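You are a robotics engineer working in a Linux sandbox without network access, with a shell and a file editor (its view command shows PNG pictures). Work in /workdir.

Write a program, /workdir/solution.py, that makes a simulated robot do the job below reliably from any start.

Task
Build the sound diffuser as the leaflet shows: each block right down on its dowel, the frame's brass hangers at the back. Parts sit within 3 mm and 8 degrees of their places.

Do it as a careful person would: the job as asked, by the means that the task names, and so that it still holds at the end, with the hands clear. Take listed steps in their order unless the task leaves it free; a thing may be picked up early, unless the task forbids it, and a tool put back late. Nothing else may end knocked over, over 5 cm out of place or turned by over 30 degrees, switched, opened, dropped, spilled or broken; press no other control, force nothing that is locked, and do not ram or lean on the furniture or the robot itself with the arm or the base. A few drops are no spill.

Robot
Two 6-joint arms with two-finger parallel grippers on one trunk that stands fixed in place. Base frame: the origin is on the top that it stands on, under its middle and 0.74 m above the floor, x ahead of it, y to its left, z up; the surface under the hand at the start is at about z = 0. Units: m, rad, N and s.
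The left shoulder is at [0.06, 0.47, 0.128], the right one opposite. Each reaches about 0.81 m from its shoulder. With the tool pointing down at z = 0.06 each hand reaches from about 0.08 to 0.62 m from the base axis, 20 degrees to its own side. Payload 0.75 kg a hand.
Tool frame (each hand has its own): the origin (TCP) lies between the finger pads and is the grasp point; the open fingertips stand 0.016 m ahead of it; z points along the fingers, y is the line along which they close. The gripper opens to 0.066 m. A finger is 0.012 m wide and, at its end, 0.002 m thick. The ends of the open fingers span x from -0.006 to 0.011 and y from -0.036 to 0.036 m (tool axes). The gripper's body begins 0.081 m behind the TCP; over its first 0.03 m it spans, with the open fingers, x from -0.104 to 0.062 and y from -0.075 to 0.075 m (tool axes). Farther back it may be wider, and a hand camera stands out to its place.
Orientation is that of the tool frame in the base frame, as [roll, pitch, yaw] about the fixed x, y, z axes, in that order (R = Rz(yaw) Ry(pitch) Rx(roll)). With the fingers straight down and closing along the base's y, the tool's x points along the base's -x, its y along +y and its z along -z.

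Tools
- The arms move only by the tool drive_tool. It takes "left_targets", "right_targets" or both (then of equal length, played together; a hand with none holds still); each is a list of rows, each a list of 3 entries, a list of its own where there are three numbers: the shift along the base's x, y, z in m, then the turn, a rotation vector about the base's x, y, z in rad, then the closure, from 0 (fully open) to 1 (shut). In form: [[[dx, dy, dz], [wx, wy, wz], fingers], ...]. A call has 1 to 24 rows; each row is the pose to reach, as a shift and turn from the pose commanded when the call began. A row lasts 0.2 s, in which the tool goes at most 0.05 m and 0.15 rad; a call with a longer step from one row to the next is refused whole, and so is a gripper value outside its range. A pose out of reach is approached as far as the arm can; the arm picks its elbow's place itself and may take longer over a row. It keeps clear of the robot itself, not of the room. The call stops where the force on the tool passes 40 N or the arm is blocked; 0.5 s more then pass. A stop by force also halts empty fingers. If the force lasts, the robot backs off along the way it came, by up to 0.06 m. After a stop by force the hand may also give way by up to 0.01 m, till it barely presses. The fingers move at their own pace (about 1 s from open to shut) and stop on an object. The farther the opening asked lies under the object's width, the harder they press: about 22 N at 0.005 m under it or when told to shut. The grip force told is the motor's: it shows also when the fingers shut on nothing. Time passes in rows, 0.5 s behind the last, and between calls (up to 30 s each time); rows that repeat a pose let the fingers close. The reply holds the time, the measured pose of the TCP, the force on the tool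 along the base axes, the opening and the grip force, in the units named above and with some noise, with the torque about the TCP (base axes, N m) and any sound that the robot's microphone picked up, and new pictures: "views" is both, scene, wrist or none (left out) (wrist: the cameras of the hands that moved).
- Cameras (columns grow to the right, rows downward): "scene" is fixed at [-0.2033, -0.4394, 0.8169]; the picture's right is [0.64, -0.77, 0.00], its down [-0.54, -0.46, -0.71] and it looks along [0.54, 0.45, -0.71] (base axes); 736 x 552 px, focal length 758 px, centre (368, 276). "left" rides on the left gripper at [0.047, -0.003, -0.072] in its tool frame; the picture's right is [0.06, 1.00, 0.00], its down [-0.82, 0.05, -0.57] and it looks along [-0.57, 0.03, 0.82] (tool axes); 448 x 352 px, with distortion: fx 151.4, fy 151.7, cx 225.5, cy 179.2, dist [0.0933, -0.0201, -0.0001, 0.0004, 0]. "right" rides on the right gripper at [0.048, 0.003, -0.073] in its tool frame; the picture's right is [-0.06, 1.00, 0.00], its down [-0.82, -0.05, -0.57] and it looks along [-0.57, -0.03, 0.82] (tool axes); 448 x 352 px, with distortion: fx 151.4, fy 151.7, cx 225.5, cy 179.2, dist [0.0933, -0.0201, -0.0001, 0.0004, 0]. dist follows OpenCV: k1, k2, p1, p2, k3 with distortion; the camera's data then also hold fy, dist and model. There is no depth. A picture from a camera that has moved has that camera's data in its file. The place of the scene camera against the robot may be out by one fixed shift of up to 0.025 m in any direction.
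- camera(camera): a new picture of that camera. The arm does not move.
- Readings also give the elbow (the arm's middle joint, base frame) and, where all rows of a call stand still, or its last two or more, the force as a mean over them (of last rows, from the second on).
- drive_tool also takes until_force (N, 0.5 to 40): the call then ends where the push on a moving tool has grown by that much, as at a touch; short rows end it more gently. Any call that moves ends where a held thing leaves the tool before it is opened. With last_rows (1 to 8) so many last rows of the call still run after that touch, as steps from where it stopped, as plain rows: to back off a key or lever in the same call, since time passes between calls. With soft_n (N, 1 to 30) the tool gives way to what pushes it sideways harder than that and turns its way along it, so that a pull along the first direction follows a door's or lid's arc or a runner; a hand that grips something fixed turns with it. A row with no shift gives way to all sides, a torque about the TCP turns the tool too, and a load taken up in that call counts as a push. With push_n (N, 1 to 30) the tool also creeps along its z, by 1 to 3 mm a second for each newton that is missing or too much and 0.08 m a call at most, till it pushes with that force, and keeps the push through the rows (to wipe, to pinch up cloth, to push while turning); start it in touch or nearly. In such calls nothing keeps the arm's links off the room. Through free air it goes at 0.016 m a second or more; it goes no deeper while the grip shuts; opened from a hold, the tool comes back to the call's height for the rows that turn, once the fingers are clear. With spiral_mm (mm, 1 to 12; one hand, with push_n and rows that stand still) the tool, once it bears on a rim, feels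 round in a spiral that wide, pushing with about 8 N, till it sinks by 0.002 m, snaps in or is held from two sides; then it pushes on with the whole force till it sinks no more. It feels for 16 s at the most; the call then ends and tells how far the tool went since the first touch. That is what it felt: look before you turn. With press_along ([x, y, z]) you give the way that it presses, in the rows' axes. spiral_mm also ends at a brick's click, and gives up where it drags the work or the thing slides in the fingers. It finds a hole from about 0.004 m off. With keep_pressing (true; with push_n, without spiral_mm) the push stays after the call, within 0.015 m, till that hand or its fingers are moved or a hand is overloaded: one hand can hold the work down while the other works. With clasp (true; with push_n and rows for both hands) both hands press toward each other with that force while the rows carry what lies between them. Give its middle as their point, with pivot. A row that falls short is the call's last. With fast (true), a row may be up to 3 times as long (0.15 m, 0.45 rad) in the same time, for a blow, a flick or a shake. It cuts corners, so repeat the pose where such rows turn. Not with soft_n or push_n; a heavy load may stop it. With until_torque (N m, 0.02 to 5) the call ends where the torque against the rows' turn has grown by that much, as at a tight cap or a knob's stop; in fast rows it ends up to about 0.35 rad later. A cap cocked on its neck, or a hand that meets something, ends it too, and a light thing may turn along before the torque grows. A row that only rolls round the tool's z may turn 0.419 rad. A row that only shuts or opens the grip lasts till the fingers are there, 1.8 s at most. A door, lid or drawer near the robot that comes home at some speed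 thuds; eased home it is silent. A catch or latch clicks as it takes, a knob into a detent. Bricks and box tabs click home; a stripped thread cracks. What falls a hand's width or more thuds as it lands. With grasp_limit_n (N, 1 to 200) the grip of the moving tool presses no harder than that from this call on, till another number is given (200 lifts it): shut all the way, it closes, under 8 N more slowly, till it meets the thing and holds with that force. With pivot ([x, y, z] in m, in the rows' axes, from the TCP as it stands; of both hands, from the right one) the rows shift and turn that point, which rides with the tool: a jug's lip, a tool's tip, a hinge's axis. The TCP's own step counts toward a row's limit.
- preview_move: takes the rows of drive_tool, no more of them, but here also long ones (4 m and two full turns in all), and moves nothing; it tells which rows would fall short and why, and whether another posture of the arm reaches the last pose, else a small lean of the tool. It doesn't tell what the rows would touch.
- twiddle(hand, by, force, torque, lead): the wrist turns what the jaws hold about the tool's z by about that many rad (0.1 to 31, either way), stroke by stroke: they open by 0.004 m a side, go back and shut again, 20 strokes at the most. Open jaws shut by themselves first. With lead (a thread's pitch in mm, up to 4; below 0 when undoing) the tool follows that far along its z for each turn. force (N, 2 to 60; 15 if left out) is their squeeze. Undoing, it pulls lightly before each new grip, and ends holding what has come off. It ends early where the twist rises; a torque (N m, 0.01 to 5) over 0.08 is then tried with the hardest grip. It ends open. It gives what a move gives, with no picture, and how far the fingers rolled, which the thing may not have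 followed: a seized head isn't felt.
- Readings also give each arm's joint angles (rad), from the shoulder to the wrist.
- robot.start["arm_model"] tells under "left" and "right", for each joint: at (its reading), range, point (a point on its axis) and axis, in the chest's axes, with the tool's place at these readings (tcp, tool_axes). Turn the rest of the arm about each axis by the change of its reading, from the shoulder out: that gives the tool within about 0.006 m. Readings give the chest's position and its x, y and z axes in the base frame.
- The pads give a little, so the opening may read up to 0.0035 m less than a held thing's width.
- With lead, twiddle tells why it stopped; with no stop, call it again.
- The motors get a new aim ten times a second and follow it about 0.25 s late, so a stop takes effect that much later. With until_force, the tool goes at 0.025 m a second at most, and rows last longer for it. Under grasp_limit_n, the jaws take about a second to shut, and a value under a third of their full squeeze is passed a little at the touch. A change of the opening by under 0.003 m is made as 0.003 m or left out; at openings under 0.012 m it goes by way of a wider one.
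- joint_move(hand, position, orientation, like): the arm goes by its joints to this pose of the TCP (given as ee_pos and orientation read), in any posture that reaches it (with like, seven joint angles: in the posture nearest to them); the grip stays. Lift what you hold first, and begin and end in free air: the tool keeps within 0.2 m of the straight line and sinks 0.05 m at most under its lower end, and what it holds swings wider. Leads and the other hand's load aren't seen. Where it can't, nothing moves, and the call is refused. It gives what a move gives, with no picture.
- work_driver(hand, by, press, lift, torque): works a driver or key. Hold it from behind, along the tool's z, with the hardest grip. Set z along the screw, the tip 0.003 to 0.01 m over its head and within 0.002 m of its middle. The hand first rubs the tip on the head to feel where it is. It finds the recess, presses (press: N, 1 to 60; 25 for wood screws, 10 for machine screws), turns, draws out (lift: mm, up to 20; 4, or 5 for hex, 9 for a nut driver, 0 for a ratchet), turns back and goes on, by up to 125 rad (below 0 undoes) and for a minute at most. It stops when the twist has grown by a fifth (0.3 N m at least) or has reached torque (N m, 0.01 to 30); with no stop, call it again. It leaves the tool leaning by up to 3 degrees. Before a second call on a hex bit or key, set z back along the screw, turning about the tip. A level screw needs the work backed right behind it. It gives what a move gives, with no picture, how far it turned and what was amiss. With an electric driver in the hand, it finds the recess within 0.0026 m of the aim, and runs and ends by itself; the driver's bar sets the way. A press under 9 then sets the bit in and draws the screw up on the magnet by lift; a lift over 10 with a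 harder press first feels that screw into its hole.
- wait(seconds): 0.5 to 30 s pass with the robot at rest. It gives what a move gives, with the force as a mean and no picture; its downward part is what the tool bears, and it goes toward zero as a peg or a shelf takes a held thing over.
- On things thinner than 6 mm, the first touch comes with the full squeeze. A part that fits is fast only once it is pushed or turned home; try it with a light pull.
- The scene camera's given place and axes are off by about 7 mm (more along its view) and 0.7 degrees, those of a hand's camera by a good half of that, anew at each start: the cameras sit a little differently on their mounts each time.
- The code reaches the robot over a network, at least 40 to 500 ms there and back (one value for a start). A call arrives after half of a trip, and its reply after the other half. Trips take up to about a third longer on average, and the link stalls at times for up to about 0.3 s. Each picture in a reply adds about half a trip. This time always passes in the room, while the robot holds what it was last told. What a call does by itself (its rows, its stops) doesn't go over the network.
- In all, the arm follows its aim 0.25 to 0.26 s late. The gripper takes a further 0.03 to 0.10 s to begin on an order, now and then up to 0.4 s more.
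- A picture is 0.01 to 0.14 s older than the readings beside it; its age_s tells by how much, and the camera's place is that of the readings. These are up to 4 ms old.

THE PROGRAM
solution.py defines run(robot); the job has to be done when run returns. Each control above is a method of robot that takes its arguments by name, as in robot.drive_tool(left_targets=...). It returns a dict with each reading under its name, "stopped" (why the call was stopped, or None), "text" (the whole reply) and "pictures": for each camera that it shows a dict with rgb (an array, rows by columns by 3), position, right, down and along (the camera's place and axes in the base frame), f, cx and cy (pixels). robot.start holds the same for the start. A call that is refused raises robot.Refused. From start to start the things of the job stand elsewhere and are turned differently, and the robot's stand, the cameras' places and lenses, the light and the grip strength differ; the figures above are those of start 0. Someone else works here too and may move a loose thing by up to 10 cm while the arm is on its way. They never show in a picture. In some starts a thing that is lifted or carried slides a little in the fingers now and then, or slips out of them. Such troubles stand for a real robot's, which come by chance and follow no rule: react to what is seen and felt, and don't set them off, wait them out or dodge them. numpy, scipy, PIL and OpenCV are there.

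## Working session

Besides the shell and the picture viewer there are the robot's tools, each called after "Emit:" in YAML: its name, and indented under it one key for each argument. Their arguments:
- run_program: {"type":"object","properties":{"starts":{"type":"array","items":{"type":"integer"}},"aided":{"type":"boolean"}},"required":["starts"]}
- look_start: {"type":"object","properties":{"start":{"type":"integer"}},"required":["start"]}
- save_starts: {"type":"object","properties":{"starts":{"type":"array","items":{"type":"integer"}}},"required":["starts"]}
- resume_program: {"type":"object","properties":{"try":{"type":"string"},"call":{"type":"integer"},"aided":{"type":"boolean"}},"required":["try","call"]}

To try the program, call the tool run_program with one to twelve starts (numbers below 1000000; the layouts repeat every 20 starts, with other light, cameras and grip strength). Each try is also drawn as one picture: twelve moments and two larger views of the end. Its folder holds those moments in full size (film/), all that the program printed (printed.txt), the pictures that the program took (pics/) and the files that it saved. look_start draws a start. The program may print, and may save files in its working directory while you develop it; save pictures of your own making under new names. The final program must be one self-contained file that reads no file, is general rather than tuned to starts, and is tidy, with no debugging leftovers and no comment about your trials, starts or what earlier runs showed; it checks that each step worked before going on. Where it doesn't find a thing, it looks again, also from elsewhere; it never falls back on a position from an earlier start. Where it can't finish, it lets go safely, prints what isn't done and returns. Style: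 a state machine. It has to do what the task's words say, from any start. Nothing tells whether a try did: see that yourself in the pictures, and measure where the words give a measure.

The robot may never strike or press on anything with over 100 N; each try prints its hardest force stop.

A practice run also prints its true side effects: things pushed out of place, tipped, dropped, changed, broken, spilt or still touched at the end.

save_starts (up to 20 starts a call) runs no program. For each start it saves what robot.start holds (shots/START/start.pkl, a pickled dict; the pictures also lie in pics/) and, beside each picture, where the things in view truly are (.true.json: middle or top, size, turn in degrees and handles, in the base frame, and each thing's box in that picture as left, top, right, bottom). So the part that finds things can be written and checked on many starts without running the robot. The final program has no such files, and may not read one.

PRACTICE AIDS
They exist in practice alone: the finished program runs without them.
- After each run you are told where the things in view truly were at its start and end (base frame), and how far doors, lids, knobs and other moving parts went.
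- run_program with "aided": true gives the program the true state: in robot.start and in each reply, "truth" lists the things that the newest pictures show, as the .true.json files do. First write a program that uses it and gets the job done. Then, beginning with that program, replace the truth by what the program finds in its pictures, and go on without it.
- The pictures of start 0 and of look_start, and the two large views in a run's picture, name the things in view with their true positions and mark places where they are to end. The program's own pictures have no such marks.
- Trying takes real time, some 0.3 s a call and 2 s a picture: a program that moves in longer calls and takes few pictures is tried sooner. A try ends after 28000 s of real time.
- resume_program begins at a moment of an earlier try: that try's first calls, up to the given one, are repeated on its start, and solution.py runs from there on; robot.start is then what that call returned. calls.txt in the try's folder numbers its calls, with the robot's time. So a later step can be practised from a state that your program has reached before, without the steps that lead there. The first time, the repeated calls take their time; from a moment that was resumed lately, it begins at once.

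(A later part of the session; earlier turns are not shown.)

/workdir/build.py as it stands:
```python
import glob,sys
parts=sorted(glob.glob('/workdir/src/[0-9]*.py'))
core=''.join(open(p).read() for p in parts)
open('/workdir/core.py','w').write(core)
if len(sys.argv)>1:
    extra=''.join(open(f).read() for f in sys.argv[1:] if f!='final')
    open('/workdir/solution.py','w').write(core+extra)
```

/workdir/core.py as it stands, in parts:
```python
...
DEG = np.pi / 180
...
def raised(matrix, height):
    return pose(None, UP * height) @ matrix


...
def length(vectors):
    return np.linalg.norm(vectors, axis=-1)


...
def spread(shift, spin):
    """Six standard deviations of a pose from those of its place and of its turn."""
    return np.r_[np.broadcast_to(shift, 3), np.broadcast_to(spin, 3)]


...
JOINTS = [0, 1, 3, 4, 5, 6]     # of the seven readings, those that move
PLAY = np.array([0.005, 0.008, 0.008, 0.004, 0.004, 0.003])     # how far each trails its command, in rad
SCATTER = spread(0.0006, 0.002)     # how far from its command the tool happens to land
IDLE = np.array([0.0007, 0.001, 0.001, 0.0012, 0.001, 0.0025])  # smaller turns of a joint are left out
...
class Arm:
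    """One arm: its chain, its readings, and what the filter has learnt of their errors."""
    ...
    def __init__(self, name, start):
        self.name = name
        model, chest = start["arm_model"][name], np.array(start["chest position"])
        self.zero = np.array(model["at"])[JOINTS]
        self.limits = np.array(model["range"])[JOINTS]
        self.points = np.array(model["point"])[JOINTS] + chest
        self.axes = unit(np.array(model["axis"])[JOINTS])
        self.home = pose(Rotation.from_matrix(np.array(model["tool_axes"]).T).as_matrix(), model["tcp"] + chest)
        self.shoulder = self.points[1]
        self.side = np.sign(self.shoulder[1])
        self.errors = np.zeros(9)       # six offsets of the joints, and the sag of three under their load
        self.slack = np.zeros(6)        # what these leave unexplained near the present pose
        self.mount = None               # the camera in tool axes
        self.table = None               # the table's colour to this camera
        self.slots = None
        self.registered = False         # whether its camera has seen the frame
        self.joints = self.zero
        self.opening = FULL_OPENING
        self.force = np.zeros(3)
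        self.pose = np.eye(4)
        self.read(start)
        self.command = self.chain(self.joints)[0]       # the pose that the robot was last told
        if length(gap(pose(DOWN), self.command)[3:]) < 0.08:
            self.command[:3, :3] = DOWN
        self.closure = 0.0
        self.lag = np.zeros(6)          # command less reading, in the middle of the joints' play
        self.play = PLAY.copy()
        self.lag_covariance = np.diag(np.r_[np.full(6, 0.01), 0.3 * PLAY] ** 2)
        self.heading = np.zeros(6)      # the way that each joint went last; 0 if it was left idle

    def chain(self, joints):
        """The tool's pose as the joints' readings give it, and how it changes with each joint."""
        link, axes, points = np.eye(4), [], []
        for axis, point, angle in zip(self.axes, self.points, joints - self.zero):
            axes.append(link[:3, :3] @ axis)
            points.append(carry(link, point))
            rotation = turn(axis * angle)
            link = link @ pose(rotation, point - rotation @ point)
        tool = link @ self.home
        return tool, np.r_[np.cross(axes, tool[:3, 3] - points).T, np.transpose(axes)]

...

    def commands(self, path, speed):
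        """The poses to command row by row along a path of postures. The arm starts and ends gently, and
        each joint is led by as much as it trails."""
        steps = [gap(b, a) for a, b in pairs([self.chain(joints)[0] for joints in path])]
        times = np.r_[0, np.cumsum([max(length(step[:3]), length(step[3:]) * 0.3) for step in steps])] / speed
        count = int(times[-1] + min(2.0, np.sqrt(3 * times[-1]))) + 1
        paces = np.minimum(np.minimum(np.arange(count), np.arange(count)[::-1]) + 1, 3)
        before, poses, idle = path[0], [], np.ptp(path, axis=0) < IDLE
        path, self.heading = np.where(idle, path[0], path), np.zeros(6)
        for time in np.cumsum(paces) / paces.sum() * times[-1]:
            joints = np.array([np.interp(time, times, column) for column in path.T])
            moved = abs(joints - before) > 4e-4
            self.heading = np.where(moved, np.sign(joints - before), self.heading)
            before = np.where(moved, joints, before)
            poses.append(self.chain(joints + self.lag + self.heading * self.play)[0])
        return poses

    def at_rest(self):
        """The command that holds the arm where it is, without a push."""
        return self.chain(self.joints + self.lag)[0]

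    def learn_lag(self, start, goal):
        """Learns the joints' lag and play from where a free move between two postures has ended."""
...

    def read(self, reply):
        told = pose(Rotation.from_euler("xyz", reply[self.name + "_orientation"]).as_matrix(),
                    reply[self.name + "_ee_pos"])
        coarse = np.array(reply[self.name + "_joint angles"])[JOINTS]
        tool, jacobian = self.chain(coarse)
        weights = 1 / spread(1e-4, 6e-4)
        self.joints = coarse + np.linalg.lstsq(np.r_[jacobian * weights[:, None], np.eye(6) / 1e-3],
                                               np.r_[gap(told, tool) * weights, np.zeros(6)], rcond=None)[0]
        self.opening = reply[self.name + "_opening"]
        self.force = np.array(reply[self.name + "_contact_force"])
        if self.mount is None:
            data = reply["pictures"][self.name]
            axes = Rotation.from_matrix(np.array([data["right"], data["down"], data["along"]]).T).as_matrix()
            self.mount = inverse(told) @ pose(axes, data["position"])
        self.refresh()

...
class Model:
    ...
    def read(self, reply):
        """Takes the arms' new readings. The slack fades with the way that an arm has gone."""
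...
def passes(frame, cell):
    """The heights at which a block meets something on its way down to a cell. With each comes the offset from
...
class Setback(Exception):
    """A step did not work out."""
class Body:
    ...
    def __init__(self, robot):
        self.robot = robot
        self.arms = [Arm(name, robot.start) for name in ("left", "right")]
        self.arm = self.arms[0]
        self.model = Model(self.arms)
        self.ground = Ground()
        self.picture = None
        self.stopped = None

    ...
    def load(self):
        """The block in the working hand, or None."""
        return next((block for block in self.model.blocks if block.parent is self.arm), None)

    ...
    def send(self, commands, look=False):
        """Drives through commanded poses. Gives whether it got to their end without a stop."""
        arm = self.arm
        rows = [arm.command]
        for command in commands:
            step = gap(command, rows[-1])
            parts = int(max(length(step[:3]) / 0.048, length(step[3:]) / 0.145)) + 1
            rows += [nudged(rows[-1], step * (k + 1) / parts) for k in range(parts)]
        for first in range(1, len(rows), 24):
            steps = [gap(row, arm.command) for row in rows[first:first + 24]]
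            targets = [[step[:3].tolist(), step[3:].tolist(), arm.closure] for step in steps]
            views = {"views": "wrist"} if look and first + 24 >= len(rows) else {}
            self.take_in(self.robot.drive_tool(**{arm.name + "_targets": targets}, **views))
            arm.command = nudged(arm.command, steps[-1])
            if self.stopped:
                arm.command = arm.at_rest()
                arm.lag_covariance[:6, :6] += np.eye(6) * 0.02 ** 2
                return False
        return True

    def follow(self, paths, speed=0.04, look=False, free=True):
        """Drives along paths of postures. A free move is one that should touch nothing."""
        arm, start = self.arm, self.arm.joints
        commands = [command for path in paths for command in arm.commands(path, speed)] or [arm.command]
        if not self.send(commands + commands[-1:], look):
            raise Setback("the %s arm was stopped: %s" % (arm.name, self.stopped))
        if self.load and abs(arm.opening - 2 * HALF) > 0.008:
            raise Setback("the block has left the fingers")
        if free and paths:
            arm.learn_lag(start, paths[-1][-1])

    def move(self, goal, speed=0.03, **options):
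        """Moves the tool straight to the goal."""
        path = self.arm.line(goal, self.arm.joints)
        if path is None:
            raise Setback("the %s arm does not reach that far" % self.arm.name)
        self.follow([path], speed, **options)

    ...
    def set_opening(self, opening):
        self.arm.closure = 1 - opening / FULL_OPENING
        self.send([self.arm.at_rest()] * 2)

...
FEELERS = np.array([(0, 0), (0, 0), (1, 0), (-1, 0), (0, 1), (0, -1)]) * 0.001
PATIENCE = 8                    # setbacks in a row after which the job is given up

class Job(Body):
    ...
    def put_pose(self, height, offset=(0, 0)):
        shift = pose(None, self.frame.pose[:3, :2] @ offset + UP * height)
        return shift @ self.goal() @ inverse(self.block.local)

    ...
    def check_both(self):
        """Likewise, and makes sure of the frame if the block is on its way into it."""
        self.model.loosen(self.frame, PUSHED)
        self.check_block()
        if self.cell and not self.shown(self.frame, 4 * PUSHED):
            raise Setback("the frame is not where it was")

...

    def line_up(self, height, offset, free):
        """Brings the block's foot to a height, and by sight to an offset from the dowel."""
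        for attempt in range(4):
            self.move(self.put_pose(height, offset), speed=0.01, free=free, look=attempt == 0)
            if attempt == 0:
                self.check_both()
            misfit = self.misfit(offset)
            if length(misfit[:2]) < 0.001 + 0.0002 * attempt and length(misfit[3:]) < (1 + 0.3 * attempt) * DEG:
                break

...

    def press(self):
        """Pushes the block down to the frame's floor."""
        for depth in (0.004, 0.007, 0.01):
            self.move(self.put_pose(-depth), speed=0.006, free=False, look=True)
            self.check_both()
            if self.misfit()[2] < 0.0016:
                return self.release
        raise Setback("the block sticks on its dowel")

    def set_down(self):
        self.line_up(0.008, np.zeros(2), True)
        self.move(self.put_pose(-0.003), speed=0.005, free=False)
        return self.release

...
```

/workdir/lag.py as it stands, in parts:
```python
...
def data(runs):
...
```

```bash
cd /workdir; python3 - <<'E'
p='src/30_arm.py'; s=open(p).read()
s=s.replace("PLAY = np.array([0.005, 0.008, 0.008, 0.004, 0.004, 0.003])     # how far each trails its command, in rad\n",
"""# What is expected of the numbers behind the joints' trailing (see Arm.trailing), and their standard deviations.
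TRAIL = np.r_[np.zeros(6), (2.3, 2.5, 4.5, 2.2, 2.8, 2.2), (23, 5), (48, 10, 50, 30), (0, 0, -5, 0, 0, 0)] * 1e-3
TRAIL_DOUBT = np.r_[np.full(6, 6), (1, 2, 2, 1, 1, 1), (8, 8), (20, 30, 25, 35), (3, 3, 4, 10, 10, 10)] * 1e-3
""")
old=s[s.index("        self.lag = np.zeros(6) "):s.index("    def chain(self")]
s=s.replace(old,'''        self.trail, self.trail_covariance = TRAIL, np.diag(TRAIL_DOUBT ** 2)
        self.heading = np.zeros(6)      # the way that each joint went last; 0 if it was left idle
        self.way = None                 # the postures at which the last move began and was to end

''')
s=s.replace('''    def commands(self, path, speed):''','''    def trailing(self, joints, heading):
        """Maps the trail's numbers to how far each joint stays behind its command: a fixed part, friction,
        more friction and sag with the joint's lever, and an offset of the commanded pose as a whole."""
        tool, jacobian = self.chain(joints)
        levers, offset = np.diag(jacobian[2]), np.linalg.pinv(jacobian, 1e-3)
        return np.c_[np.eye(6), np.diag(heading), (abs(levers) * heading)[:, 1:3], levers[:, 1:5],
                     offset[:, :3], offset[:, 3:] @ tool[:3, :3]]

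    def command_for(self, joints, heading=np.zeros(6)):
        """The command that takes the arm to a posture; with no heading it holds it there without a push."""
        return self.chain(joints + self.trailing(joints, heading) @ self.trail)[0]

    def commands(self, path, speed):''')
s=s.replace("poses.append(self.chain(joints + self.lag + self.heading * self.play)[0])","poses.append(self.command_for(joints, self.heading))")
old=s[s.index("    def at_rest"):s.index("    def read(self")]
s=s.replace(old,'''    def learn_trail(self):
        """Learns how the joints trail from where the last move has ended. It must have ended freely."""
        start, goal = self.way
        way, moved = length(goal - start), self.heading != 0
        self.trail_covariance[:6, :6] += np.eye(6) * min(0.002, 0.002 * way) ** 2
        landing = np.linalg.pinv(self.chain(goal)[1], 1e-3) * SCATTER
        noise = (landing @ landing.T + np.eye(6) * min(0.003, 0.001 + 0.004 * way) ** 2)[np.ix_(moved, moved)]
        rows = self.trailing(goal, self.heading)[moved]
        gain = self.trail_covariance @ rows.T @ np.linalg.inv(rows @ self.trail_covariance @ rows.T + noise)
        self.trail = self.trail + gain @ np.clip((goal - self.joints)[moved], -0.03, 0.03)
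        self.trail_covariance -= gain @ rows @ self.trail_covariance

''')
open(p,'w').write(s)
p='src/70_body.py'; s=open(p).read()
s=s.replace('''                arm.command = arm.at_rest()
                arm.lag_covariance[:6, :6] += np.eye(6) * 0.02 ** 2
''','''                arm.command = arm.command_for(arm.joints)
                arm.trail_covariance[-6:, -6:] += np.diag(spread(0.008, 0.02) ** 2)
''')
s=s.replace('''        arm, start = self.arm, self.arm.joints
        commands''','''        arm = self.arm
        arm.way = arm.joints, paths[-1][-1] if paths else arm.joints
        commands''')
s=s.replace("arm.learn_lag(start, paths[-1][-1])","arm.learn_trail()")
s=s.replace("[self.arm.at_rest()] * 2","[self.arm.command_for(self.arm.joints)] * 2")
open(p,'w').write(s)
p='src/80_job.py'; s=open(p).read()
old=s[s.index("    def line_up"):s.index("    def press")]
new='''    def line_up(self, height, offset):
        """Brings the block's foot to a height, and by sight to an offset from the dowel."""
        for attempt in range(4):
            self.move(self.put_pose(height, offset), speed=0.01, look=attempt == 0)
            if attempt == 0:
                self.check_both()
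            misfit = self.misfit(offset)
            if length(misfit[:2]) < 0.0012 + 0.0003 * attempt and length(misfit[3:]) < (1 + 0.3 * attempt) * DEG:
                break

    def push_past(self, height, offset):
        """Lowers the block gently. Gives whether its foot gets under the height."""
        for beyond in (0.003, 0.006, 0.009):
            self.move(self.put_pose(height - beyond, offset), speed=0.005, free=False)
            if self.misfit()[2] < height:
                return True
            if self.arm.force[2] > BLOCKED:
                break
        self.move(raised(self.arm.pose, 0.007), speed=0.005, free=False)
        return False

    def insert(self):
        """Takes the block down past its neighbours' tops and onto the dowel, a short push at a time."""
        for height, offset in passes(self.frame, self.cell):
            for feeler in FEELERS:
                self.line_up(height + 0.005, offset + feeler)
                if self.push_past(height - 0.0035, offset + feeler):
                    break
            else:
                raise Setback("the block does not go down")
        return self.press

'''
s=s.replace(old,new)
s=s.replace("self.line_up(0.008, np.zeros(2), True)","self.line_up(0.008, np.zeros(2))")
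s=s.replace("PATIENCE = 8  ","BLOCKED = 5.5                   # the push in N at which a block stands on something\nPATIENCE = 8  ")
open(p,'w').write(s)
E
python3 build.py; cat > lag3.py <<'E'
from lag import *
import core
D=data([('010_start0',64),('013_start0',None)])
st=pickle.load(open('runs/010_start0/calls.pkl','rb'))[0]
for h in D:
    a=Arm(h,st); E=[]
    for x in D[h]:
        if abs(x['F'][2])>4.6 or abs(x['dq']).max()<.002: continue
        a.heading=np.where(abs(x['dq'])>.002,np.sign(x['run']),0); a.joints=x['q']
        inn=x['e']-a.trailing(x['q'],a.heading)@a.trail
        a.way=(x['q']-x['dq'],x['q']+inn); a.learn_trail(); E.append(np.r_[length(x['dq']),x['J']@(inn*(a.heading!=0))])
    E=np.array(E)
    print(h,'first',(E[:5,1:4]*1e3).round(1).tolist()); E=E[5:]
    for lo,hi in((0,.05),(.05,.3),(.3,9)):
        m=(E[:,0]>lo)&(E[:,0]<=hi); print(lo,m.sum(),np.sqrt((E[m,1:]**2).mean(0))*1e3,abs(E[m,1:4]).max(0)*1e3)
    print(a.trail*1e3)
E
python3 lag3.py
```

```text
left first [[-0.6, -0.1, -1.8], [-1.0, 0.6, 0.4], [0.8, -0.5, 0.1], [0.6, -0.2, -0.6], [0.4, -0.9, -0.0]]
0 69 [0.6 0.8 1.3 3.2 2.8 2.9] [1.8 3.  5.8]
0.05 57 [0.6 0.6 1.2 2.6 2.6 3.5] [2.1 1.7 3.9]
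0.3 38 [0.8 1.  0.9 2.6 2.8 3.5] [2.1 2.2 2.3]
[ -2.3   5.1   2.7   0.5   2.7  -2.2   2.3   2.2   4.6   1.7   2.9   1.7  21.8   6.5  44.2  38.   64.6  30.3  -0.8  -0.   -5.6  -2.7 -11.1   1.5]
right first [[1.8, 0.3, -0.3], [-0.4, 0.8, -2.6], [-2.4, 0.5, 0.8], [0.6, -0.1, -0.5], [1.7, 1.0, -0.2]]
0 119 [0.6 0.8 2.1 4.3 2.6 2.7] [ 1.9  3.2 16.5]
0.05 67 [0.5 0.6 1.  3.1 2.4 2.9] [1.7 1.8 3.3]
0.3 28 [1.  0.8 1.3 2.9 2.9 2.5] [2.5 2.  3.3]
[ 0.1 -0.3  7.  -1.   0.3  2.2  1.9  2.5  6.4  1.5  2.9  2.  21.2  0.9 42.2 28.7 54.5 52.   0.8 -0.2 -6.1 -0.5  4.3  1.6]
```

```bash
cd /workdir; ls; wc -l src/*; cat build.py; cat cfg.py; ls runs; nproc
```

```text
a2.py
a3.py
brief.py
build.py
cal0.py
cal1.py
cal2.py
cap.py
cfg.py
col0.py
core.py
dbg.py
dev.py
exp1.py
exp2.py
exp3.py
exp4.py
f1.py
f2.py
f3.py
f4.py
fake.py
fing.pkl
init.pkl
ins.py
jl.py
k2.py
k3.py
kin0.py
kin1.py
lag.py
lag2.py
lag3.py
ld.py
lf.py
m2.py
mont.py
pics
poses.pkl
rp.py
runs
sheet.py
shots
solution.py
src
start0
t1.py
t2.py
t3.py
t4.py
t5.py
t6.py
v
zoom.py
  119 src/00_head.py
  167 src/10_things.py
  189 src/20_picture.py
  179 src/30_arm.py
  230 src/40_filter.py
  213 src/50_search.py
  163 src/60_room.py
  129 src/70_body.py
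  307 src/80_job.py
 1696 total
import glob,sys
parts=sorted(glob.glob('/workdir/src/[0-9]*.py'))
core=''.join(open(p).read() for p in parts)
open('/workdir/core.py','w').write(core)
if len(sys.argv)>1:
    extra=''.join(open(f).read() for f in sys.argv[1:] if f!='final')
    open('/workdir/solution.py','w').write(core+extra)
RESUME='/workdir/runs/010_start0/ck_063_choose.pkl'; PATIENCE=3
002_start1
003_start10
004_start0
005_start1
005_start14
005_start4
006_start0
007_start0
007_start3
007_start6
008_start0
009_start0
009_start1
010_start0
011_start0
012_start0
013_start0
2
```

```bash
cd /workdir; cat src/00_head* src/10_things* src/20_picture* src/30_arm*
```

```text
"""Builds the sound diffuser: eighteen blocks go on the dowels of a frame, shortest first.

The arms' readings are only roughly true, so all fine work is done by sight. Each picture of a hand
camera is matched against the edges of the frame, the blocks and the fingers, and one Kalman filter
keeps the places of the things together with the errors of the arms and of the cameras' mounts.
"""
import itertools

import cv2
import numpy as np
from scipy.spatial.transform import Rotation

# The kinds of block in the order of the leaflet's steps, and its view from above (back row first).
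SHORT, MEDIUM, LONG, EXTRA = range(4)
NAMES = ("short", "medium", "long", "extra long")
LENGTHS = (0.030, 0.055, 0.080, 0.105)
LEAFLET = ((EXTRA, MEDIUM, LONG, SHORT, EXTRA, MEDIUM),
           (SHORT, LONG, EXTRA, MEDIUM, SHORT, LONG),
           (MEDIUM, EXTRA, SHORT, LONG, MEDIUM, SHORT))

# Colours: those of the four kinds (bare wood looks like a short block), then the frame's, then any.
WOOD, GREY, ANY = SHORT, 4, 5

# Sizes of the parts in m. The frame's x runs along its rows, its y towards the hangers.
HALF, BEVEL = 0.019, 0.00015
PITCH = 0.0391
FRAME_OUTER = np.array([0.1299, 0.0711])
FRAME_INNER = np.array([0.1180, 0.0593])
FLOOR_Z, RIM_Z = 0.015, 0.025
DOWEL, DOWEL_RADIUS = 0.016, 0.0038
TRAY_Z = 0.004

# The outline of a finger in tool axes, y counted from its pad: knuckle, both corners of the tip, root.
FINGER = np.array([[0.0174, 0.0212, -0.0277], [0.0087, 0.0002, 0.0179],
                   [-0.0011, -0.0002, 0.0169], [-0.0243, 0.0063, -0.0453]])
FULL_OPENING = 0.066

DEG = np.pi / 180
UP = np.array([0.0, 0.0, 1.0])


# ---------------------------------------------------------------- poses

def turn(vector):
    """The rotation matrix of a rotation vector."""
    return cv2.Rodrigues(np.asarray(vector, float))[0]


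def pose(rotation=None, place=None):
    matrix = np.eye(4)
    if rotation is not None:
        matrix[:3, :3] = rotation
    if place is not None:
        matrix[:3, 3] = place
    return matrix


def upright(x, y, z, yaw):
    return pose(turn(UP * yaw), (x, y, z))


def inverse(matrix):
    return pose(matrix[:3, :3].T, -matrix[:3, :3].T @ matrix[:3, 3])


def carry(matrix, points):
    return points @ matrix[:3, :3].T + matrix[:3, 3]


def nudged(matrix, step):
    """The pose shifted by step[:3] and turned about its own origin by step[3:]."""
    return pose(turn(step[3:]) @ matrix[:3, :3], matrix[:3, 3] + step[:3])


def raised(matrix, height):
    return pose(None, UP * height) @ matrix


def gap(goal, matrix):
    """The step by which matrix has to be nudged to become goal."""
    spin = Rotation.from_matrix(goal[:3, :3] @ matrix[:3, :3].T).as_rotvec()
    return np.r_[goal[:3, 3] - matrix[:3, 3], spin]


def yaw_of(matrix):
    return np.arctan2(matrix[1, 0] - matrix[0, 1], matrix[0, 0] + matrix[1, 1])


def tilt_of(matrix):
    return np.arccos(np.clip(matrix[2, 2], -1, 1))


def wrapped(angle, period=2 * np.pi):
    return (angle + period / 2) % period - period / 2


def length(vectors):
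    return np.linalg.norm(vectors, axis=-1)


def pairs(items):
    return list(zip(items, items[1:]))


def unit(vectors):
    return vectors / (length(vectors)[..., None] + 1e-12)


def spread(shift, spin):
    """Six standard deviations of a pose from those of its place and of its turn."""
    return np.r_[np.broadcast_to(shift, 3), np.broadcast_to(spin, 3)]


def twist_map(axes, origin):
    """Maps a step in these axes and about this origin to a step in base axes about the base's origin."""
    matrix = np.zeros((6, 6))
    matrix[:3, :3] = matrix[3:, 3:] = axes
    matrix[:3, 3:] = np.cross(origin, axes.T).T
    return matrix


# ---------------------------------------------------------------- the things

def along(start, end, count):
    """Points spread over a line, clear of its ends, and the line's direction at each."""
    start, end = np.asarray(start, float), np.asarray(end, float)
    shares = (np.arange(count)[:, None] + 1) / (count + 1)
    return start + shares * (end - start), np.tile(unit(end - start), (count, 1))


def box(half_x, half_y, bottom, top):
    return np.array([-half_x, -half_y, bottom]), np.array([half_x, half_y, top])


def box_edges(low, high, spacing):
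    """Points on the twelve edges of a box, with the edge's direction and its two faces' normals."""
    points, directions, normals = [], [], []
    for axis in range(3):
        others = [other for other in range(3) if other != axis]
        count = max(3, round((high[axis] - low[axis]) / spacing))
        for signs in itertools.product((-1, 1), repeat=2):
            start, end = np.array(low), np.array(high)
            for other, sign in zip(others, signs):
                start[other] = end[other] = high[other] if sign > 0 else low[other]
            line = along(start, end, count)
            points.append(line[0])
            directions.append(line[1])
            normals.append(np.tile(np.eye(3)[others] * np.array(signs)[:, None], (count, 1, 1)))
    return np.vstack(points), np.vstack(directions), np.vstack(normals)


class Thing:
    """A rigid thing. Its pose is kept in the axes of its parent: the base (None), the frame or an arm."""

    def __init__(self):
        self.local = None       # None while its place is not known
        self.parent = None
        self.slot = None        # its six numbers in the filter
        self.match = None       # the share of its edges found in the last picture; None if out of view

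    @property
    def pose(self):
        return self.local if self.parent is None else self.parent.pose @ self.local

    @property
    def place(self):
        return self.pose[:3, 3]


class Fixture(Thing):
    """Something that only stands in the way."""

    def __init__(self, local, *boxes):
        super().__init__()
        self.local, self.boxes = local, boxes


class Block(Thing):
    """A block. Its origin is the mouth of its hole, and z runs up its length."""

    def __init__(self, kind):
        super().__init__()
        self.kind = self.colour = kind
        self.length = LENGTHS[kind]
        self.boxes = [box(HALF - BEVEL, HALF - BEVEL, BEVEL, self.length - BEVEL)]
        self.edges = box_edges(*self.boxes[0], 0.004)[:2]

    @property
    def middle(self):
        return carry(self.pose, UP * self.length / 2)

    def marks(self):
        """Few points for a coarse search: on the edges, and on the faces with their normals and colours."""
        low, high = self.boxes[0]
        points, normals = [], []
        for axis, sign in itertools.product(range(3), (-1, 1)):
            for shares in itertools.product((0.2, 0.8), repeat=2):
                points.append(low + (high - low) * np.insert(shares, axis, (sign + 1) / 2))
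                normals.append(np.eye(3)[axis] * sign)
        return box_edges(low, high, 0.016), (np.array(points), np.array(normals), np.full(len(points), self.kind))


CELLS = list(itertools.product(range(3), range(6)))


def cell_place(cell):
    """The foot of a cell's dowel in the frame's axes."""
    return np.array([(cell[1] - 2.5) * PITCH, (1 - cell[0]) * PITCH, FLOOR_Z])


def rectangle(half, z, spacing):
    corners = [(half[0] * x, half[1] * y, z) for x, y in ((-1, -1), (1, -1), (1, 1), (-1, 1), (-1, -1))]
    lines = [along(a, b, round(length(np.subtract(b, a)) / spacing)) for a, b in zip(corners, corners[1:])]
    return np.vstack([line[0] for line in lines]), np.vstack([line[1] for line in lines])


class Frame(Thing):
    """The frame. Its origin lies on the table under the middle of the dowels."""
    colour = GREY

    def __init__(self):
        super().__init__()
        self.seated = {}
        (a, b), (c, d) = FRAME_OUTER, FRAME_INNER
        self.boxes = [(np.array(low), np.array(high)) for low, high in (
            ((-a, -b, 0), (a, b, FLOOR_Z)), ((-a, -b, 0), (a, -d, RIM_Z)), ((-a, d, 0), (a, b, RIM_Z)),
            ((-a, -b, 0), (-c, b, RIM_Z)), ((c, -b, 0), (a, b, RIM_Z)))]
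        rings = [rectangle(half, z, 0.006) for half, z in (
            (FRAME_OUTER, RIM_Z), (FRAME_INNER, RIM_Z), (FRAME_INNER, FLOOR_Z))]
        self.edges = np.vstack([ring[0] for ring in rings]), np.vstack([ring[1] for ring in rings])
        angles = np.arange(32) * np.pi / 16
        circle = np.c_[np.cos(angles), np.sin(angles), 0 * angles]
        self.dowel = np.vstack([circle * DOWEL_RADIUS, circle * DOWEL_RADIUS + UP * (DOWEL - 0.0017),
                                circle * (DOWEL_RADIUS - 0.0007) + UP * DOWEL])

    def marks(self):
        """Like a block's marks, and with the tops of the blocks that the frame holds."""
        rings = [rectangle(FRAME_OUTER, RIM_Z, 0.015), rectangle(FRAME_INNER, RIM_Z, 0.02)]
        points = list(rectangle((FRAME_OUTER + FRAME_INNER) / 2, RIM_Z, 0.04)[0])
        colours = [GREY] * len(points)
        for cell in CELLS:
            foot, block = cell_place(cell), self.seated.get(cell)
            if block:
                ring = rectangle((HALF, HALF), block.length, 0.02)
                rings.append((ring[0] + foot, ring[1]))
                points += list(ring[0] * (0.6, 0.6, 1) + foot)
                colours += [block.kind] * len(ring[0])
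            else:
                points += [foot + UP * (DOWEL - 0.002)] * 3 + [foot + (0.014, 0.014, 0)]
                colours += [WOOD] * 3 + [GREY]
        lines = np.vstack([ring[0] for ring in rings]), np.vstack([ring[1] for ring in rings])
        return ((*lines, np.tile(UP, (len(lines[0]), 2, 1))),
                (np.array(points), np.tile(UP, (len(points), 1)), np.array(colours)))


def cast(things, origin, targets):
    """Casts rays through the targets. Gives for each ray the share of the way to its first hit, the
    number of the thing that it hits (or -1) and a label of the face."""
    nearest = np.full(len(targets), np.inf)
    owners = np.full(len(targets), -1)
    faces = np.zeros(len(targets), int)
    rays = targets - origin
    directions = unit(rays)
    for number, thing in enumerate(things):
        back = inverse(thing.pose)
        start = carry(back, origin)
        for low, high in thing.boxes:
            middle = ((low + high) / 2 - start) @ back[:3, :3]
            near = np.flatnonzero((directions @ middle) ** 2 > middle @ middle - length(high - low) ** 2 / 4)
            local = rays[near] @ back[:3, :3].T + 1e-12
            first, second = (low - start) / local, (high - start) / local
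            entries = np.minimum(first, second)
            entry, axis = entries.max(1), entries.argmax(1)
            hit = (entry > 0) & (entry < np.maximum(first, second).min(1)) & (entry < nearest[near])
            near, entry, axis = near[hit], entry[hit], axis[hit]
            plane = np.where(start[axis] < low[axis], low[axis], high[axis])
            nearest[near], owners[near] = entry, number
            faces[near] = (number + 1) * 100000 + axis * 10000 + np.round(plane * 1e4).astype(int)
    return nearest, owners, faces


def distance(points, at, boxes):
    """The least distance of the points from boxes that are given in the axes of a pose; below 0 inside."""
    low, high = np.transpose(boxes, (1, 0, 2))
    beyond = abs(carry(inverse(at), points)[:, None] - (low + high) / 2) - (high - low) / 2
    return (length(np.maximum(beyond, 0)) + np.minimum(beyond.max(-1), 0)).min()


# ---------------------------------------------------------------- pictures

def within(value, low, high, softness):
    """1 between the bounds, falling softly to 0 outside them."""
    return np.clip(1 - np.maximum(low - value, value - high) / softness, 0, 1)


def table_colour(rgb):
    """The colour of the bare table in a picture that shows much of it."""
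    pixels = cv2.blur(rgb.astype(np.float32), (3, 3)).reshape(-1, 3) + 4
    red, blue = np.log(pixels[:, 0] / pixels[:, 1]), np.log(pixels[:, 2] / pixels[:, 1])
    bright = (pixels[:, 1] > np.percentile(pixels[:, 1], 60)) & (red > -0.1) & (red < 0.4) & (blue > -0.75)
    return np.median(pixels[bright & (blue < np.percentile(blue[bright], 70))], axis=0)


class Picture:
    """A hand camera's picture with its lens, its edge strengths and a map of each colour."""

    def __init__(self, data, table):
        raw = data["rgb"].astype(np.float32)
        self.rgb = cv2.GaussianBlur(raw, (0, 0), 0.6)
        self.size = np.array(raw.shape[1::-1])
        self.focal = np.array([data["f"], data.get("fy", data["f"])])
        self.centre = np.array([data["cx"], data["cy"]])
        self.lens = np.array(data.get("dist", np.zeros(5)))
        smooth = cv2.GaussianBlur(raw, (0, 0), 1.0) + 4
        relative = np.log(smooth / table)
        red, blue = relative[..., 0] - relative[..., 1], relative[..., 2] - relative[..., 1]
        value = np.exp(relative[..., 1])
        self.colours = np.dstack([
            within(red, -0.07, 0.09, 0.06) * within(blue, -0.3, 0.04, 0.07) * within(value, 0.3, 9, 0.1),
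            within(red, 0.26, 2, 0.1) * within(blue, -2, -0.2, 0.14),
            within(red, -3, -0.4, 0.15),
            within(red, 0.08, 0.5, 0.08) * within(blue, -0.2, 0.2, 0.12) * within(value, 0, 0.6, 0.15),
            within(red, -0.25, 0.02, 0.06) * within(blue, 0.1, 0.5, 0.07),
            np.ones_like(red)]).astype(np.float32)
        self.scale = (np.sqrt(cv2.GaussianBlur(raw.mean(2), (0, 0), 2.5) + 10) * 1.2).astype(np.float32)
        self.brass = within(red, -0.02, 0.3, 0.08) * within(blue, -3, -0.45, 0.15)
        self.paper = within(red, -0.25, 0.0, 0.06) * within(blue, 0.1, 0.5, 0.07) * within(value, 0.6, 9, 0.1)
        self.edge_maps = {}
        self.covered = np.zeros(raw.shape[:2], np.uint8)
        self.camera = np.eye(4)

    def project(self, points):
        """The pixels of points in base axes, and whether they lie in the picture."""
        local = (points - self.camera[:3, 3]) @ self.camera[:3, :3]
        depth = np.maximum(local[..., 2], 1e-4)
        x, y = local[..., 0] / depth, local[..., 1] / depth
        square = np.minimum(x * x + y * y, 3.2)
        k1, k2, p1, p2, k3 = self.lens
        radial = 1 + square * (k1 + square * (k2 + square * k3))
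        pixels = np.stack([x * radial + 2 * p1 * x * y + p2 * (square + 2 * x * x),
                           y * radial + p1 * (square + 2 * y * y) + 2 * p2 * x * y], -1) * self.focal + self.centre
        return pixels, (square < 3.2) & (pixels > 3).all(-1) & (pixels < self.size - 4).all(-1)

    def at(self, image, pixels, *channel):
        """The values of a map at the nearest pixels."""
        index = (np.clip(pixels, 0, self.size - 1) + 0.5).astype(int)
        return image[(index[..., 1], index[..., 0], *channel)]

    def across(self, points, directions):
        """For points on edges: pixel, whether it is in view, and the edge's normal in the picture."""
        pixels, inside = self.project(points)
        tangents = unit(self.project(points + directions * 1e-4)[0] - pixels)
        return pixels, inside, np.stack([-tangents[..., 1], tangents[..., 0]], -1)
< truncated lines 354-386 >
... an outline of points in base axes as hidden."""
        points = np.vstack([np.linspace(a, b, 12) for a, b in zip(outline, outline[1:])])
        pixels, inside = self.project(points)
        pixels = pixels[inside]
        side = 0 if pixels[0, 0] < self.centre[0] else self.size[0]
        bottom = self.size[1]
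        polygon = np.vstack([(side, pixels[0, 1]), pixels, (pixels[-1, 0], bottom), (side, bottom)])
        cv2.fillPoly(self.covered, [polygon.round().astype(np.int32)], 1)
        cv2.polylines(self.covered, [polygon.round().astype(np.int32)], True, 1, 9)


class Edges:
    """Points on the visible edges of one thing, and the steps in the picture near each."""

    def __init__(self, thing, picture, points, pixels, normals, sides):
        self.thing, self.pixels, self.normals, self.sides = thing, pixels, normals, sides
        slopes = np.stack([((picture.project(points + axis * 1e-5)[0] - pixels) * normals).sum(1) * 1e5
                           for axis in np.eye(3)], -1)
        self.rows = np.c_[slopes, np.cross(points, slopes)]
        self.middle = points.mean(0)
        self.offsets = self.strengths = self.motion = self.doubt = None

    def measure(self, picture, reach):
        self.offsets, self.strengths = picture.peaks(self.pixels, self.normals, reach)
        for sign, colours in zip((-1, 1), self.sides):
            beside = self.pixels[:, None] + (self.offsets + 2.2 * sign)[..., None] * self.normals[:, None]
            self.strengths = self.strengths * (0.3 + 0.7 * picture.at(picture.colours, beside, colours[:, None]))

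    def nearest(self, expected, width):
        """The mean offset of the steps near the expected offsets, and how sure each is (0 to 1)."""
        weights = self.strengths * np.exp(-0.5 * ((self.offsets - expected[:, None]) / width[:, None]) ** 2)
        total = weights.sum(1)
        return (weights * self.offsets).sum(1) / (total + 1e-9), total / (total + 0.15)

    def match(self):
        """The share of the points that lie on a step of the right colours."""
        return np.minimum(1, 2.5 * (self.strengths * (abs(self.offsets) < 1.0)).max(1)).mean()


def plain_edges(thing, things, picture, held):
    """The points on a thing's edges that the picture should show, clear of all other edges."""
    eye = picture.camera[:3, 3]
    points, directions = carry(thing.pose, thing.edges[0]), thing.edges[1] @ thing.pose[:3, :3].T
    pixels, keep, normals = picture.across(points, directions)
    keep &= length(np.cross(unit(points - eye), directions)) > 0.12
    if not held:
        keep &= picture.at(picture.covered, pixels) == 0
    points, directions, pixels, normals = points[keep], directions[keep], pixels[keep], normals[keep]
    sideways = unit(np.cross(points - eye, directions)) * 1e-4
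    sideways /= ((picture.project(points + sideways)[0] - pixels) * normals).sum(1)[:, None]
    targets = points + np.array([-2.6, -0.05, 0.05, 2.6])[:, None, None] * sideways
    shares, owners, faces = (part.reshape(4, -1) for part in cast(things, eye, targets.reshape(-1, 3)))
    keep = ((faces[0] == faces[1]) & (faces[2] == faces[3]) & (faces[1] != faces[2])
            & (abs(shares[1:3].min(0) - 1) < 0.01) & (owners[1:3] == things.index(thing)).any(0))
    colours = np.array([other.colour for other in things] + [ANY])
    return points[keep], pixels[keep], normals[keep], colours[owners[1:3, keep]]


def dowel_edges(frame, things, picture):
    """The points on the outlines of the free dowels that the picture should show."""
    feet = np.array([cell_place(cell) for cell in CELLS])
    points = carry(frame.pose, feet[:, None] + frame.dowel)
    pixels, inside = picture.project(points)
    lean = pixels[:, -32:].mean(1) - pixels[:, :32].mean(1)
    angles = np.arctan2(lean[:, 1], lean[:, 0])[:, None] + np.arange(8) * np.pi / 4
    normals = np.stack([np.cos(angles), np.sin(angles)], -1)
    index = np.arange(len(feet))[:, None], np.einsum("dkc,dvc->dkv", normals, pixels).argmax(2)
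    points, pixels, normals = points[index].reshape(-1, 3), pixels[index].reshape(-1, 2), normals.reshape(-1, 2)
    keep = inside[index].ravel() & (picture.at(picture.covered, pixels) == 0)
    keep &= cast(things, picture.camera[:3, 3], points)[0] > 0.995
    return points[keep], pixels[keep], normals[keep], np.tile([[WOOD], [ANY]], keep.sum())


def finger_outlines(opening, points=FINGER):
    """The outlines of both fingers in tool axes."""
    return [(points + (0, opening / 2, 0)) * (1, sign, 1) for sign in (-1, 1)]


def finger_lines(arm):
    """Points on the outlines of an arm's fingers, and the outline's direction at each, in base axes."""
    lines = [along(outline[k], outline[k + 1], count) for outline in finger_outlines(arm.opening)
             for k, count in enumerate((16, 3, 20))]
    points, directions = (np.vstack(part) for part in zip(*lines))
    return carry(arm.pose, points), directions @ arm.pose[:3, :3].T


def finger_edges(arm, picture):
    points, directions = finger_lines(arm)
    pixels, keep, normals = picture.across(points, directions)
    return points[keep], pixels[keep], normals[keep], np.full((2, keep.sum()), ANY)


# ---------------------------------------------------------------- the arms

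JOINTS = [0, 1, 3, 4, 5, 6]     # of the seven readings, those that move
# What is expected of the numbers behind the joints' trailing (see Arm.trailing), and their standard deviations.
TRAIL = np.r_[np.zeros(6), (2.3, 2.5, 4.5, 2.2, 2.8, 2.2), (23, 5), (48, 10, 50, 30), (0, 0, -5, 0, 0, 0)] * 1e-3
TRAIL_DOUBT = np.r_[np.full(6, 6), (1, 2, 2, 1, 1, 1), (8, 8), (20, 30, 25, 35), (3, 3, 4, 10, 10, 10)] * 1e-3
SCATTER = spread(0.0006, 0.002)     # how far from its command the tool happens to land
IDLE = np.array([0.0007, 0.001, 0.001, 0.0012, 0.001, 0.0025])  # smaller turns of a joint are left out
DOWN = np.diag([-1.0, 1.0, -1.0])
WRIST = 0.2                     # from the wrist to the TCP
REACH = 0.594                   # from the shoulder to the wrist, short of a straight elbow


def pointing(yaw, lean):
    """The tool pointing down, but leaning so that its camera goes down and outwards."""
    return turn(UP * yaw) @ turn((0, -lean, 0)) @ DOWN


class Arm:
    """One arm: its chain, its readings, and what the filter has learnt of their errors."""
    parent = None

    def __init__(self, name, start):
        self.name = name
        model, chest = start["arm_model"][name], np.array(start["chest position"])
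        self.zero = np.array(model["at"])[JOINTS]
        self.limits = np.array(model["range"])[JOINTS]
        self.points = np.array(model["point"])[JOINTS] + chest
        self.axes = unit(np.array(model["axis"])[JOINTS])
        self.home = pose(Rotation.from_matrix(np.array(model["tool_axes"]).T).as_matrix(), model["tcp"] + chest)
        self.shoulder = self.points[1]
        self.side = np.sign(self.shoulder[1])
        self.errors = np.zeros(9)       # six offsets of the joints, and the sag of three under their load
        self.slack = np.zeros(6)        # what these leave unexplained near the present pose
        self.mount = None               # the camera in tool axes
        self.table = None               # the table's colour to this camera
        self.slots = None
        self.registered = False         # whether its camera has seen the frame
        self.joints = self.zero
        self.opening = FULL_OPENING
        self.force = np.zeros(3)
        self.pose = np.eye(4)
        self.read(start)
        self.command = self.chain(self.joints)[0]       # the pose that the robot was last told
        if length(gap(pose(DOWN), self.command)[3:]) < 0.08:
            self.command[:3, :3] = DOWN
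        self.closure = 0.0
        self.trail, self.trail_covariance = TRAIL, np.diag(TRAIL_DOUBT ** 2)
        self.heading = np.zeros(6)      # the way that each joint went last; 0 if it was left idle
        self.way = None                 # the postures at which the last move began and was to end

    def chain(self, joints):
        """The tool's pose as the joints' readings give it, and how it changes with each joint."""
        link, axes, points = np.eye(4), [], []
        for axis, point, angle in zip(self.axes, self.points, joints - self.zero):
            axes.append(link[:3, :3] @ axis)
            points.append(carry(link, point))
            rotation = turn(axis * angle)
            link = link @ pose(rotation, point - rotation @ point)
        tool = link @ self.home
        return tool, np.r_[np.cross(axes, tool[:3, 3] - points).T, np.transpose(axes)]

    def loads(self, joints):
        """Maps the errors to the joints: each has an offset, and three sag with their lever."""
        levers = self.chain(joints)[1][2]
        return np.c_[np.eye(6), np.diag(levers)[:, [1, 2, 4]]]

    def true_chain(self, joints):
        """The tool's true pose at these readings, and how it changes with each joint."""
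        tool, jacobian = self.chain(joints + self.loads(joints) @ self.errors)
        return nudged(tool, self.slack), jacobian

    def solve(self, goal, joints, chain):
        """The joints near the given ones at which a chain puts the tool at the goal, or None."""
        for _ in range(25):
            tool, jacobian = chain(joints)
            step = gap(goal, tool)
            if abs(step).max() < 2e-6:
                return joints
            change = np.linalg.solve(jacobian.T @ jacobian + 1e-6 * np.eye(6), jacobian.T @ step)
            joints = joints + change * min(1, 0.5 / abs(change).max())
        return None

    def stretch(self, goal):
        """How far the wrist is from the shoulder with the tool at the goal."""
        return length(goal[:3, 3] - WRIST * goal[:3, 2] - self.shoulder)

    def posture(self, goal, joints=None):
        """The readings at which the tool truly is at the goal, elbow up, or None if it can't get there."""
        if self.stretch(goal) > REACH:
            return None
        if joints is None:
            bearings = [np.arctan2(*(tool[:3, 3] - WRIST * tool[:3, 2] - self.shoulder)[1::-1])
                        for tool in (self.home, goal)]
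            swing = bearings[1] - bearings[0]
            roll = yaw_of(goal @ pose(self.home[:3, :3].T)) - swing
            joints = np.array([self.zero[0] + swing * np.sign(self.axes[0, 2]), 0.2, 1.4, 0.0, 1.5,
                               wrapped(self.zero[5] + roll * np.sign(self.axes[5, 2]))])
        joints = self.solve(goal, joints, self.true_chain)
        if joints is None or (joints < self.limits[:, 0] + 0.1).any() or (joints > self.limits[:, 1] - 0.1).any():
            return None
        return joints

    def line(self, goal, joints):
        """The postures on a straight way from the given one to the goal, or None."""
        start, path = self.true_chain(joints)[0], [joints]
        step = gap(goal, start)
        count = int(length(step[:3]) / 0.015 + length(step[3:]) / 0.2) + 1
        for share in np.arange(1, count + 1) / count:
            path.append(self.posture(nudged(start, step * share), path[-1]))
            if path[-1] is None:
                return None

    def trailing(self, joints, heading):
        """Maps the trail's numbers to how far each joint stays behind its command: a fixed part, friction,
        more friction and sag with the joint's lever, and an offset of the commanded pose as a whole."""
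        tool, jacobian = self.chain(joints)
        levers, offset = np.diag(jacobian[2]), np.linalg.pinv(jacobian, 1e-3)
        return np.c_[np.eye(6), np.diag(heading), (abs(levers) * heading)[:, 1:3], levers[:, 1:5],
                     offset[:, :3], offset[:, 3:] @ tool[:3, :3]]

    def command_for(self, joints, heading=np.zeros(6)):
        """The command that takes the arm to a posture; with no heading it holds it there without a push."""
        return self.chain(joints + self.trailing(joints, heading) @ self.trail)[0]

    def commands(self, path, speed):
        """The poses to command row by row along a path of postures. The arm starts and ends gently, and
        each joint is led by as much as it trails."""
        steps = [gap(b, a) for a, b in pairs([self.chain(joints)[0] for joints in path])]
        times = np.r_[0, np.cumsum([max(length(step[:3]), length(step[3:]) * 0.3) for step in steps])] / speed
        count = int(times[-1] + min(2.0, np.sqrt(3 * times[-1]))) + 1
        paces = np.minimum(np.minimum(np.arange(count), np.arange(count)[::-1]) + 1, 3)
        before, poses, idle = path[0], [], np.ptp(path, axis=0) < IDLE
        path, self.heading = np.where(idle, path[0], path), np.zeros(6)
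        for time in np.cumsum(paces) / paces.sum() * times[-1]:
            joints = np.array([np.interp(time, times, column) for column in path.T])
            moved = abs(joints - before) > 4e-4
            self.heading = np.where(moved, np.sign(joints - before), self.heading)
            before = np.where(moved, joints, before)
            poses.append(self.command_for(joints, self.heading))
        return poses

    def learn_trail(self):
        """Learns how the joints trail from where the last move has ended. It must have ended freely."""
        start, goal = self.way
        way, moved = length(goal - start), self.heading != 0
        self.trail_covariance[:6, :6] += np.eye(6) * min(0.002, 0.002 * way) ** 2
        landing = np.linalg.pinv(self.chain(goal)[1], 1e-3) * SCATTER
        noise = (landing @ landing.T + np.eye(6) * min(0.003, 0.001 + 0.004 * way) ** 2)[np.ix_(moved, moved)]
        rows = self.trailing(goal, self.heading)[moved]
        gain = self.trail_covariance @ rows.T @ np.linalg.inv(rows @ self.trail_covariance @ rows.T + noise)
        self.trail = self.trail + gain @ np.clip((goal - self.joints)[moved], -0.03, 0.03)
        self.trail_covariance -= gain @ rows @ self.trail_covariance

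    def read(self, reply):
        told = pose(Rotation.from_euler("xyz", reply[self.name + "_orientation"]).as_matrix(),
                    reply[self.name + "_ee_pos"])
        coarse = np.array(reply[self.name + "_joint angles"])[JOINTS]
        tool, jacobian = self.chain(coarse)
        weights = 1 / spread(1e-4, 6e-4)
        self.joints = coarse + np.linalg.lstsq(np.r_[jacobian * weights[:, None], np.eye(6) / 1e-3],
                                               np.r_[gap(told, tool) * weights, np.zeros(6)], rcond=None)[0]
        self.opening = reply[self.name + "_opening"]
        self.force = np.array(reply[self.name + "_contact_force"])
        if self.mount is None:
            data = reply["pictures"][self.name]
            axes = Rotation.from_matrix(np.array([data["right"], data["down"], data["along"]]).T).as_matrix()
            self.mount = inverse(told) @ pose(axes, data["position"])
        self.refresh()

    def refresh(self):
        self.pose = self.true_chain(self.joints)[0]

    @property
    def camera(self):
        return self.pose @ self.mount
```

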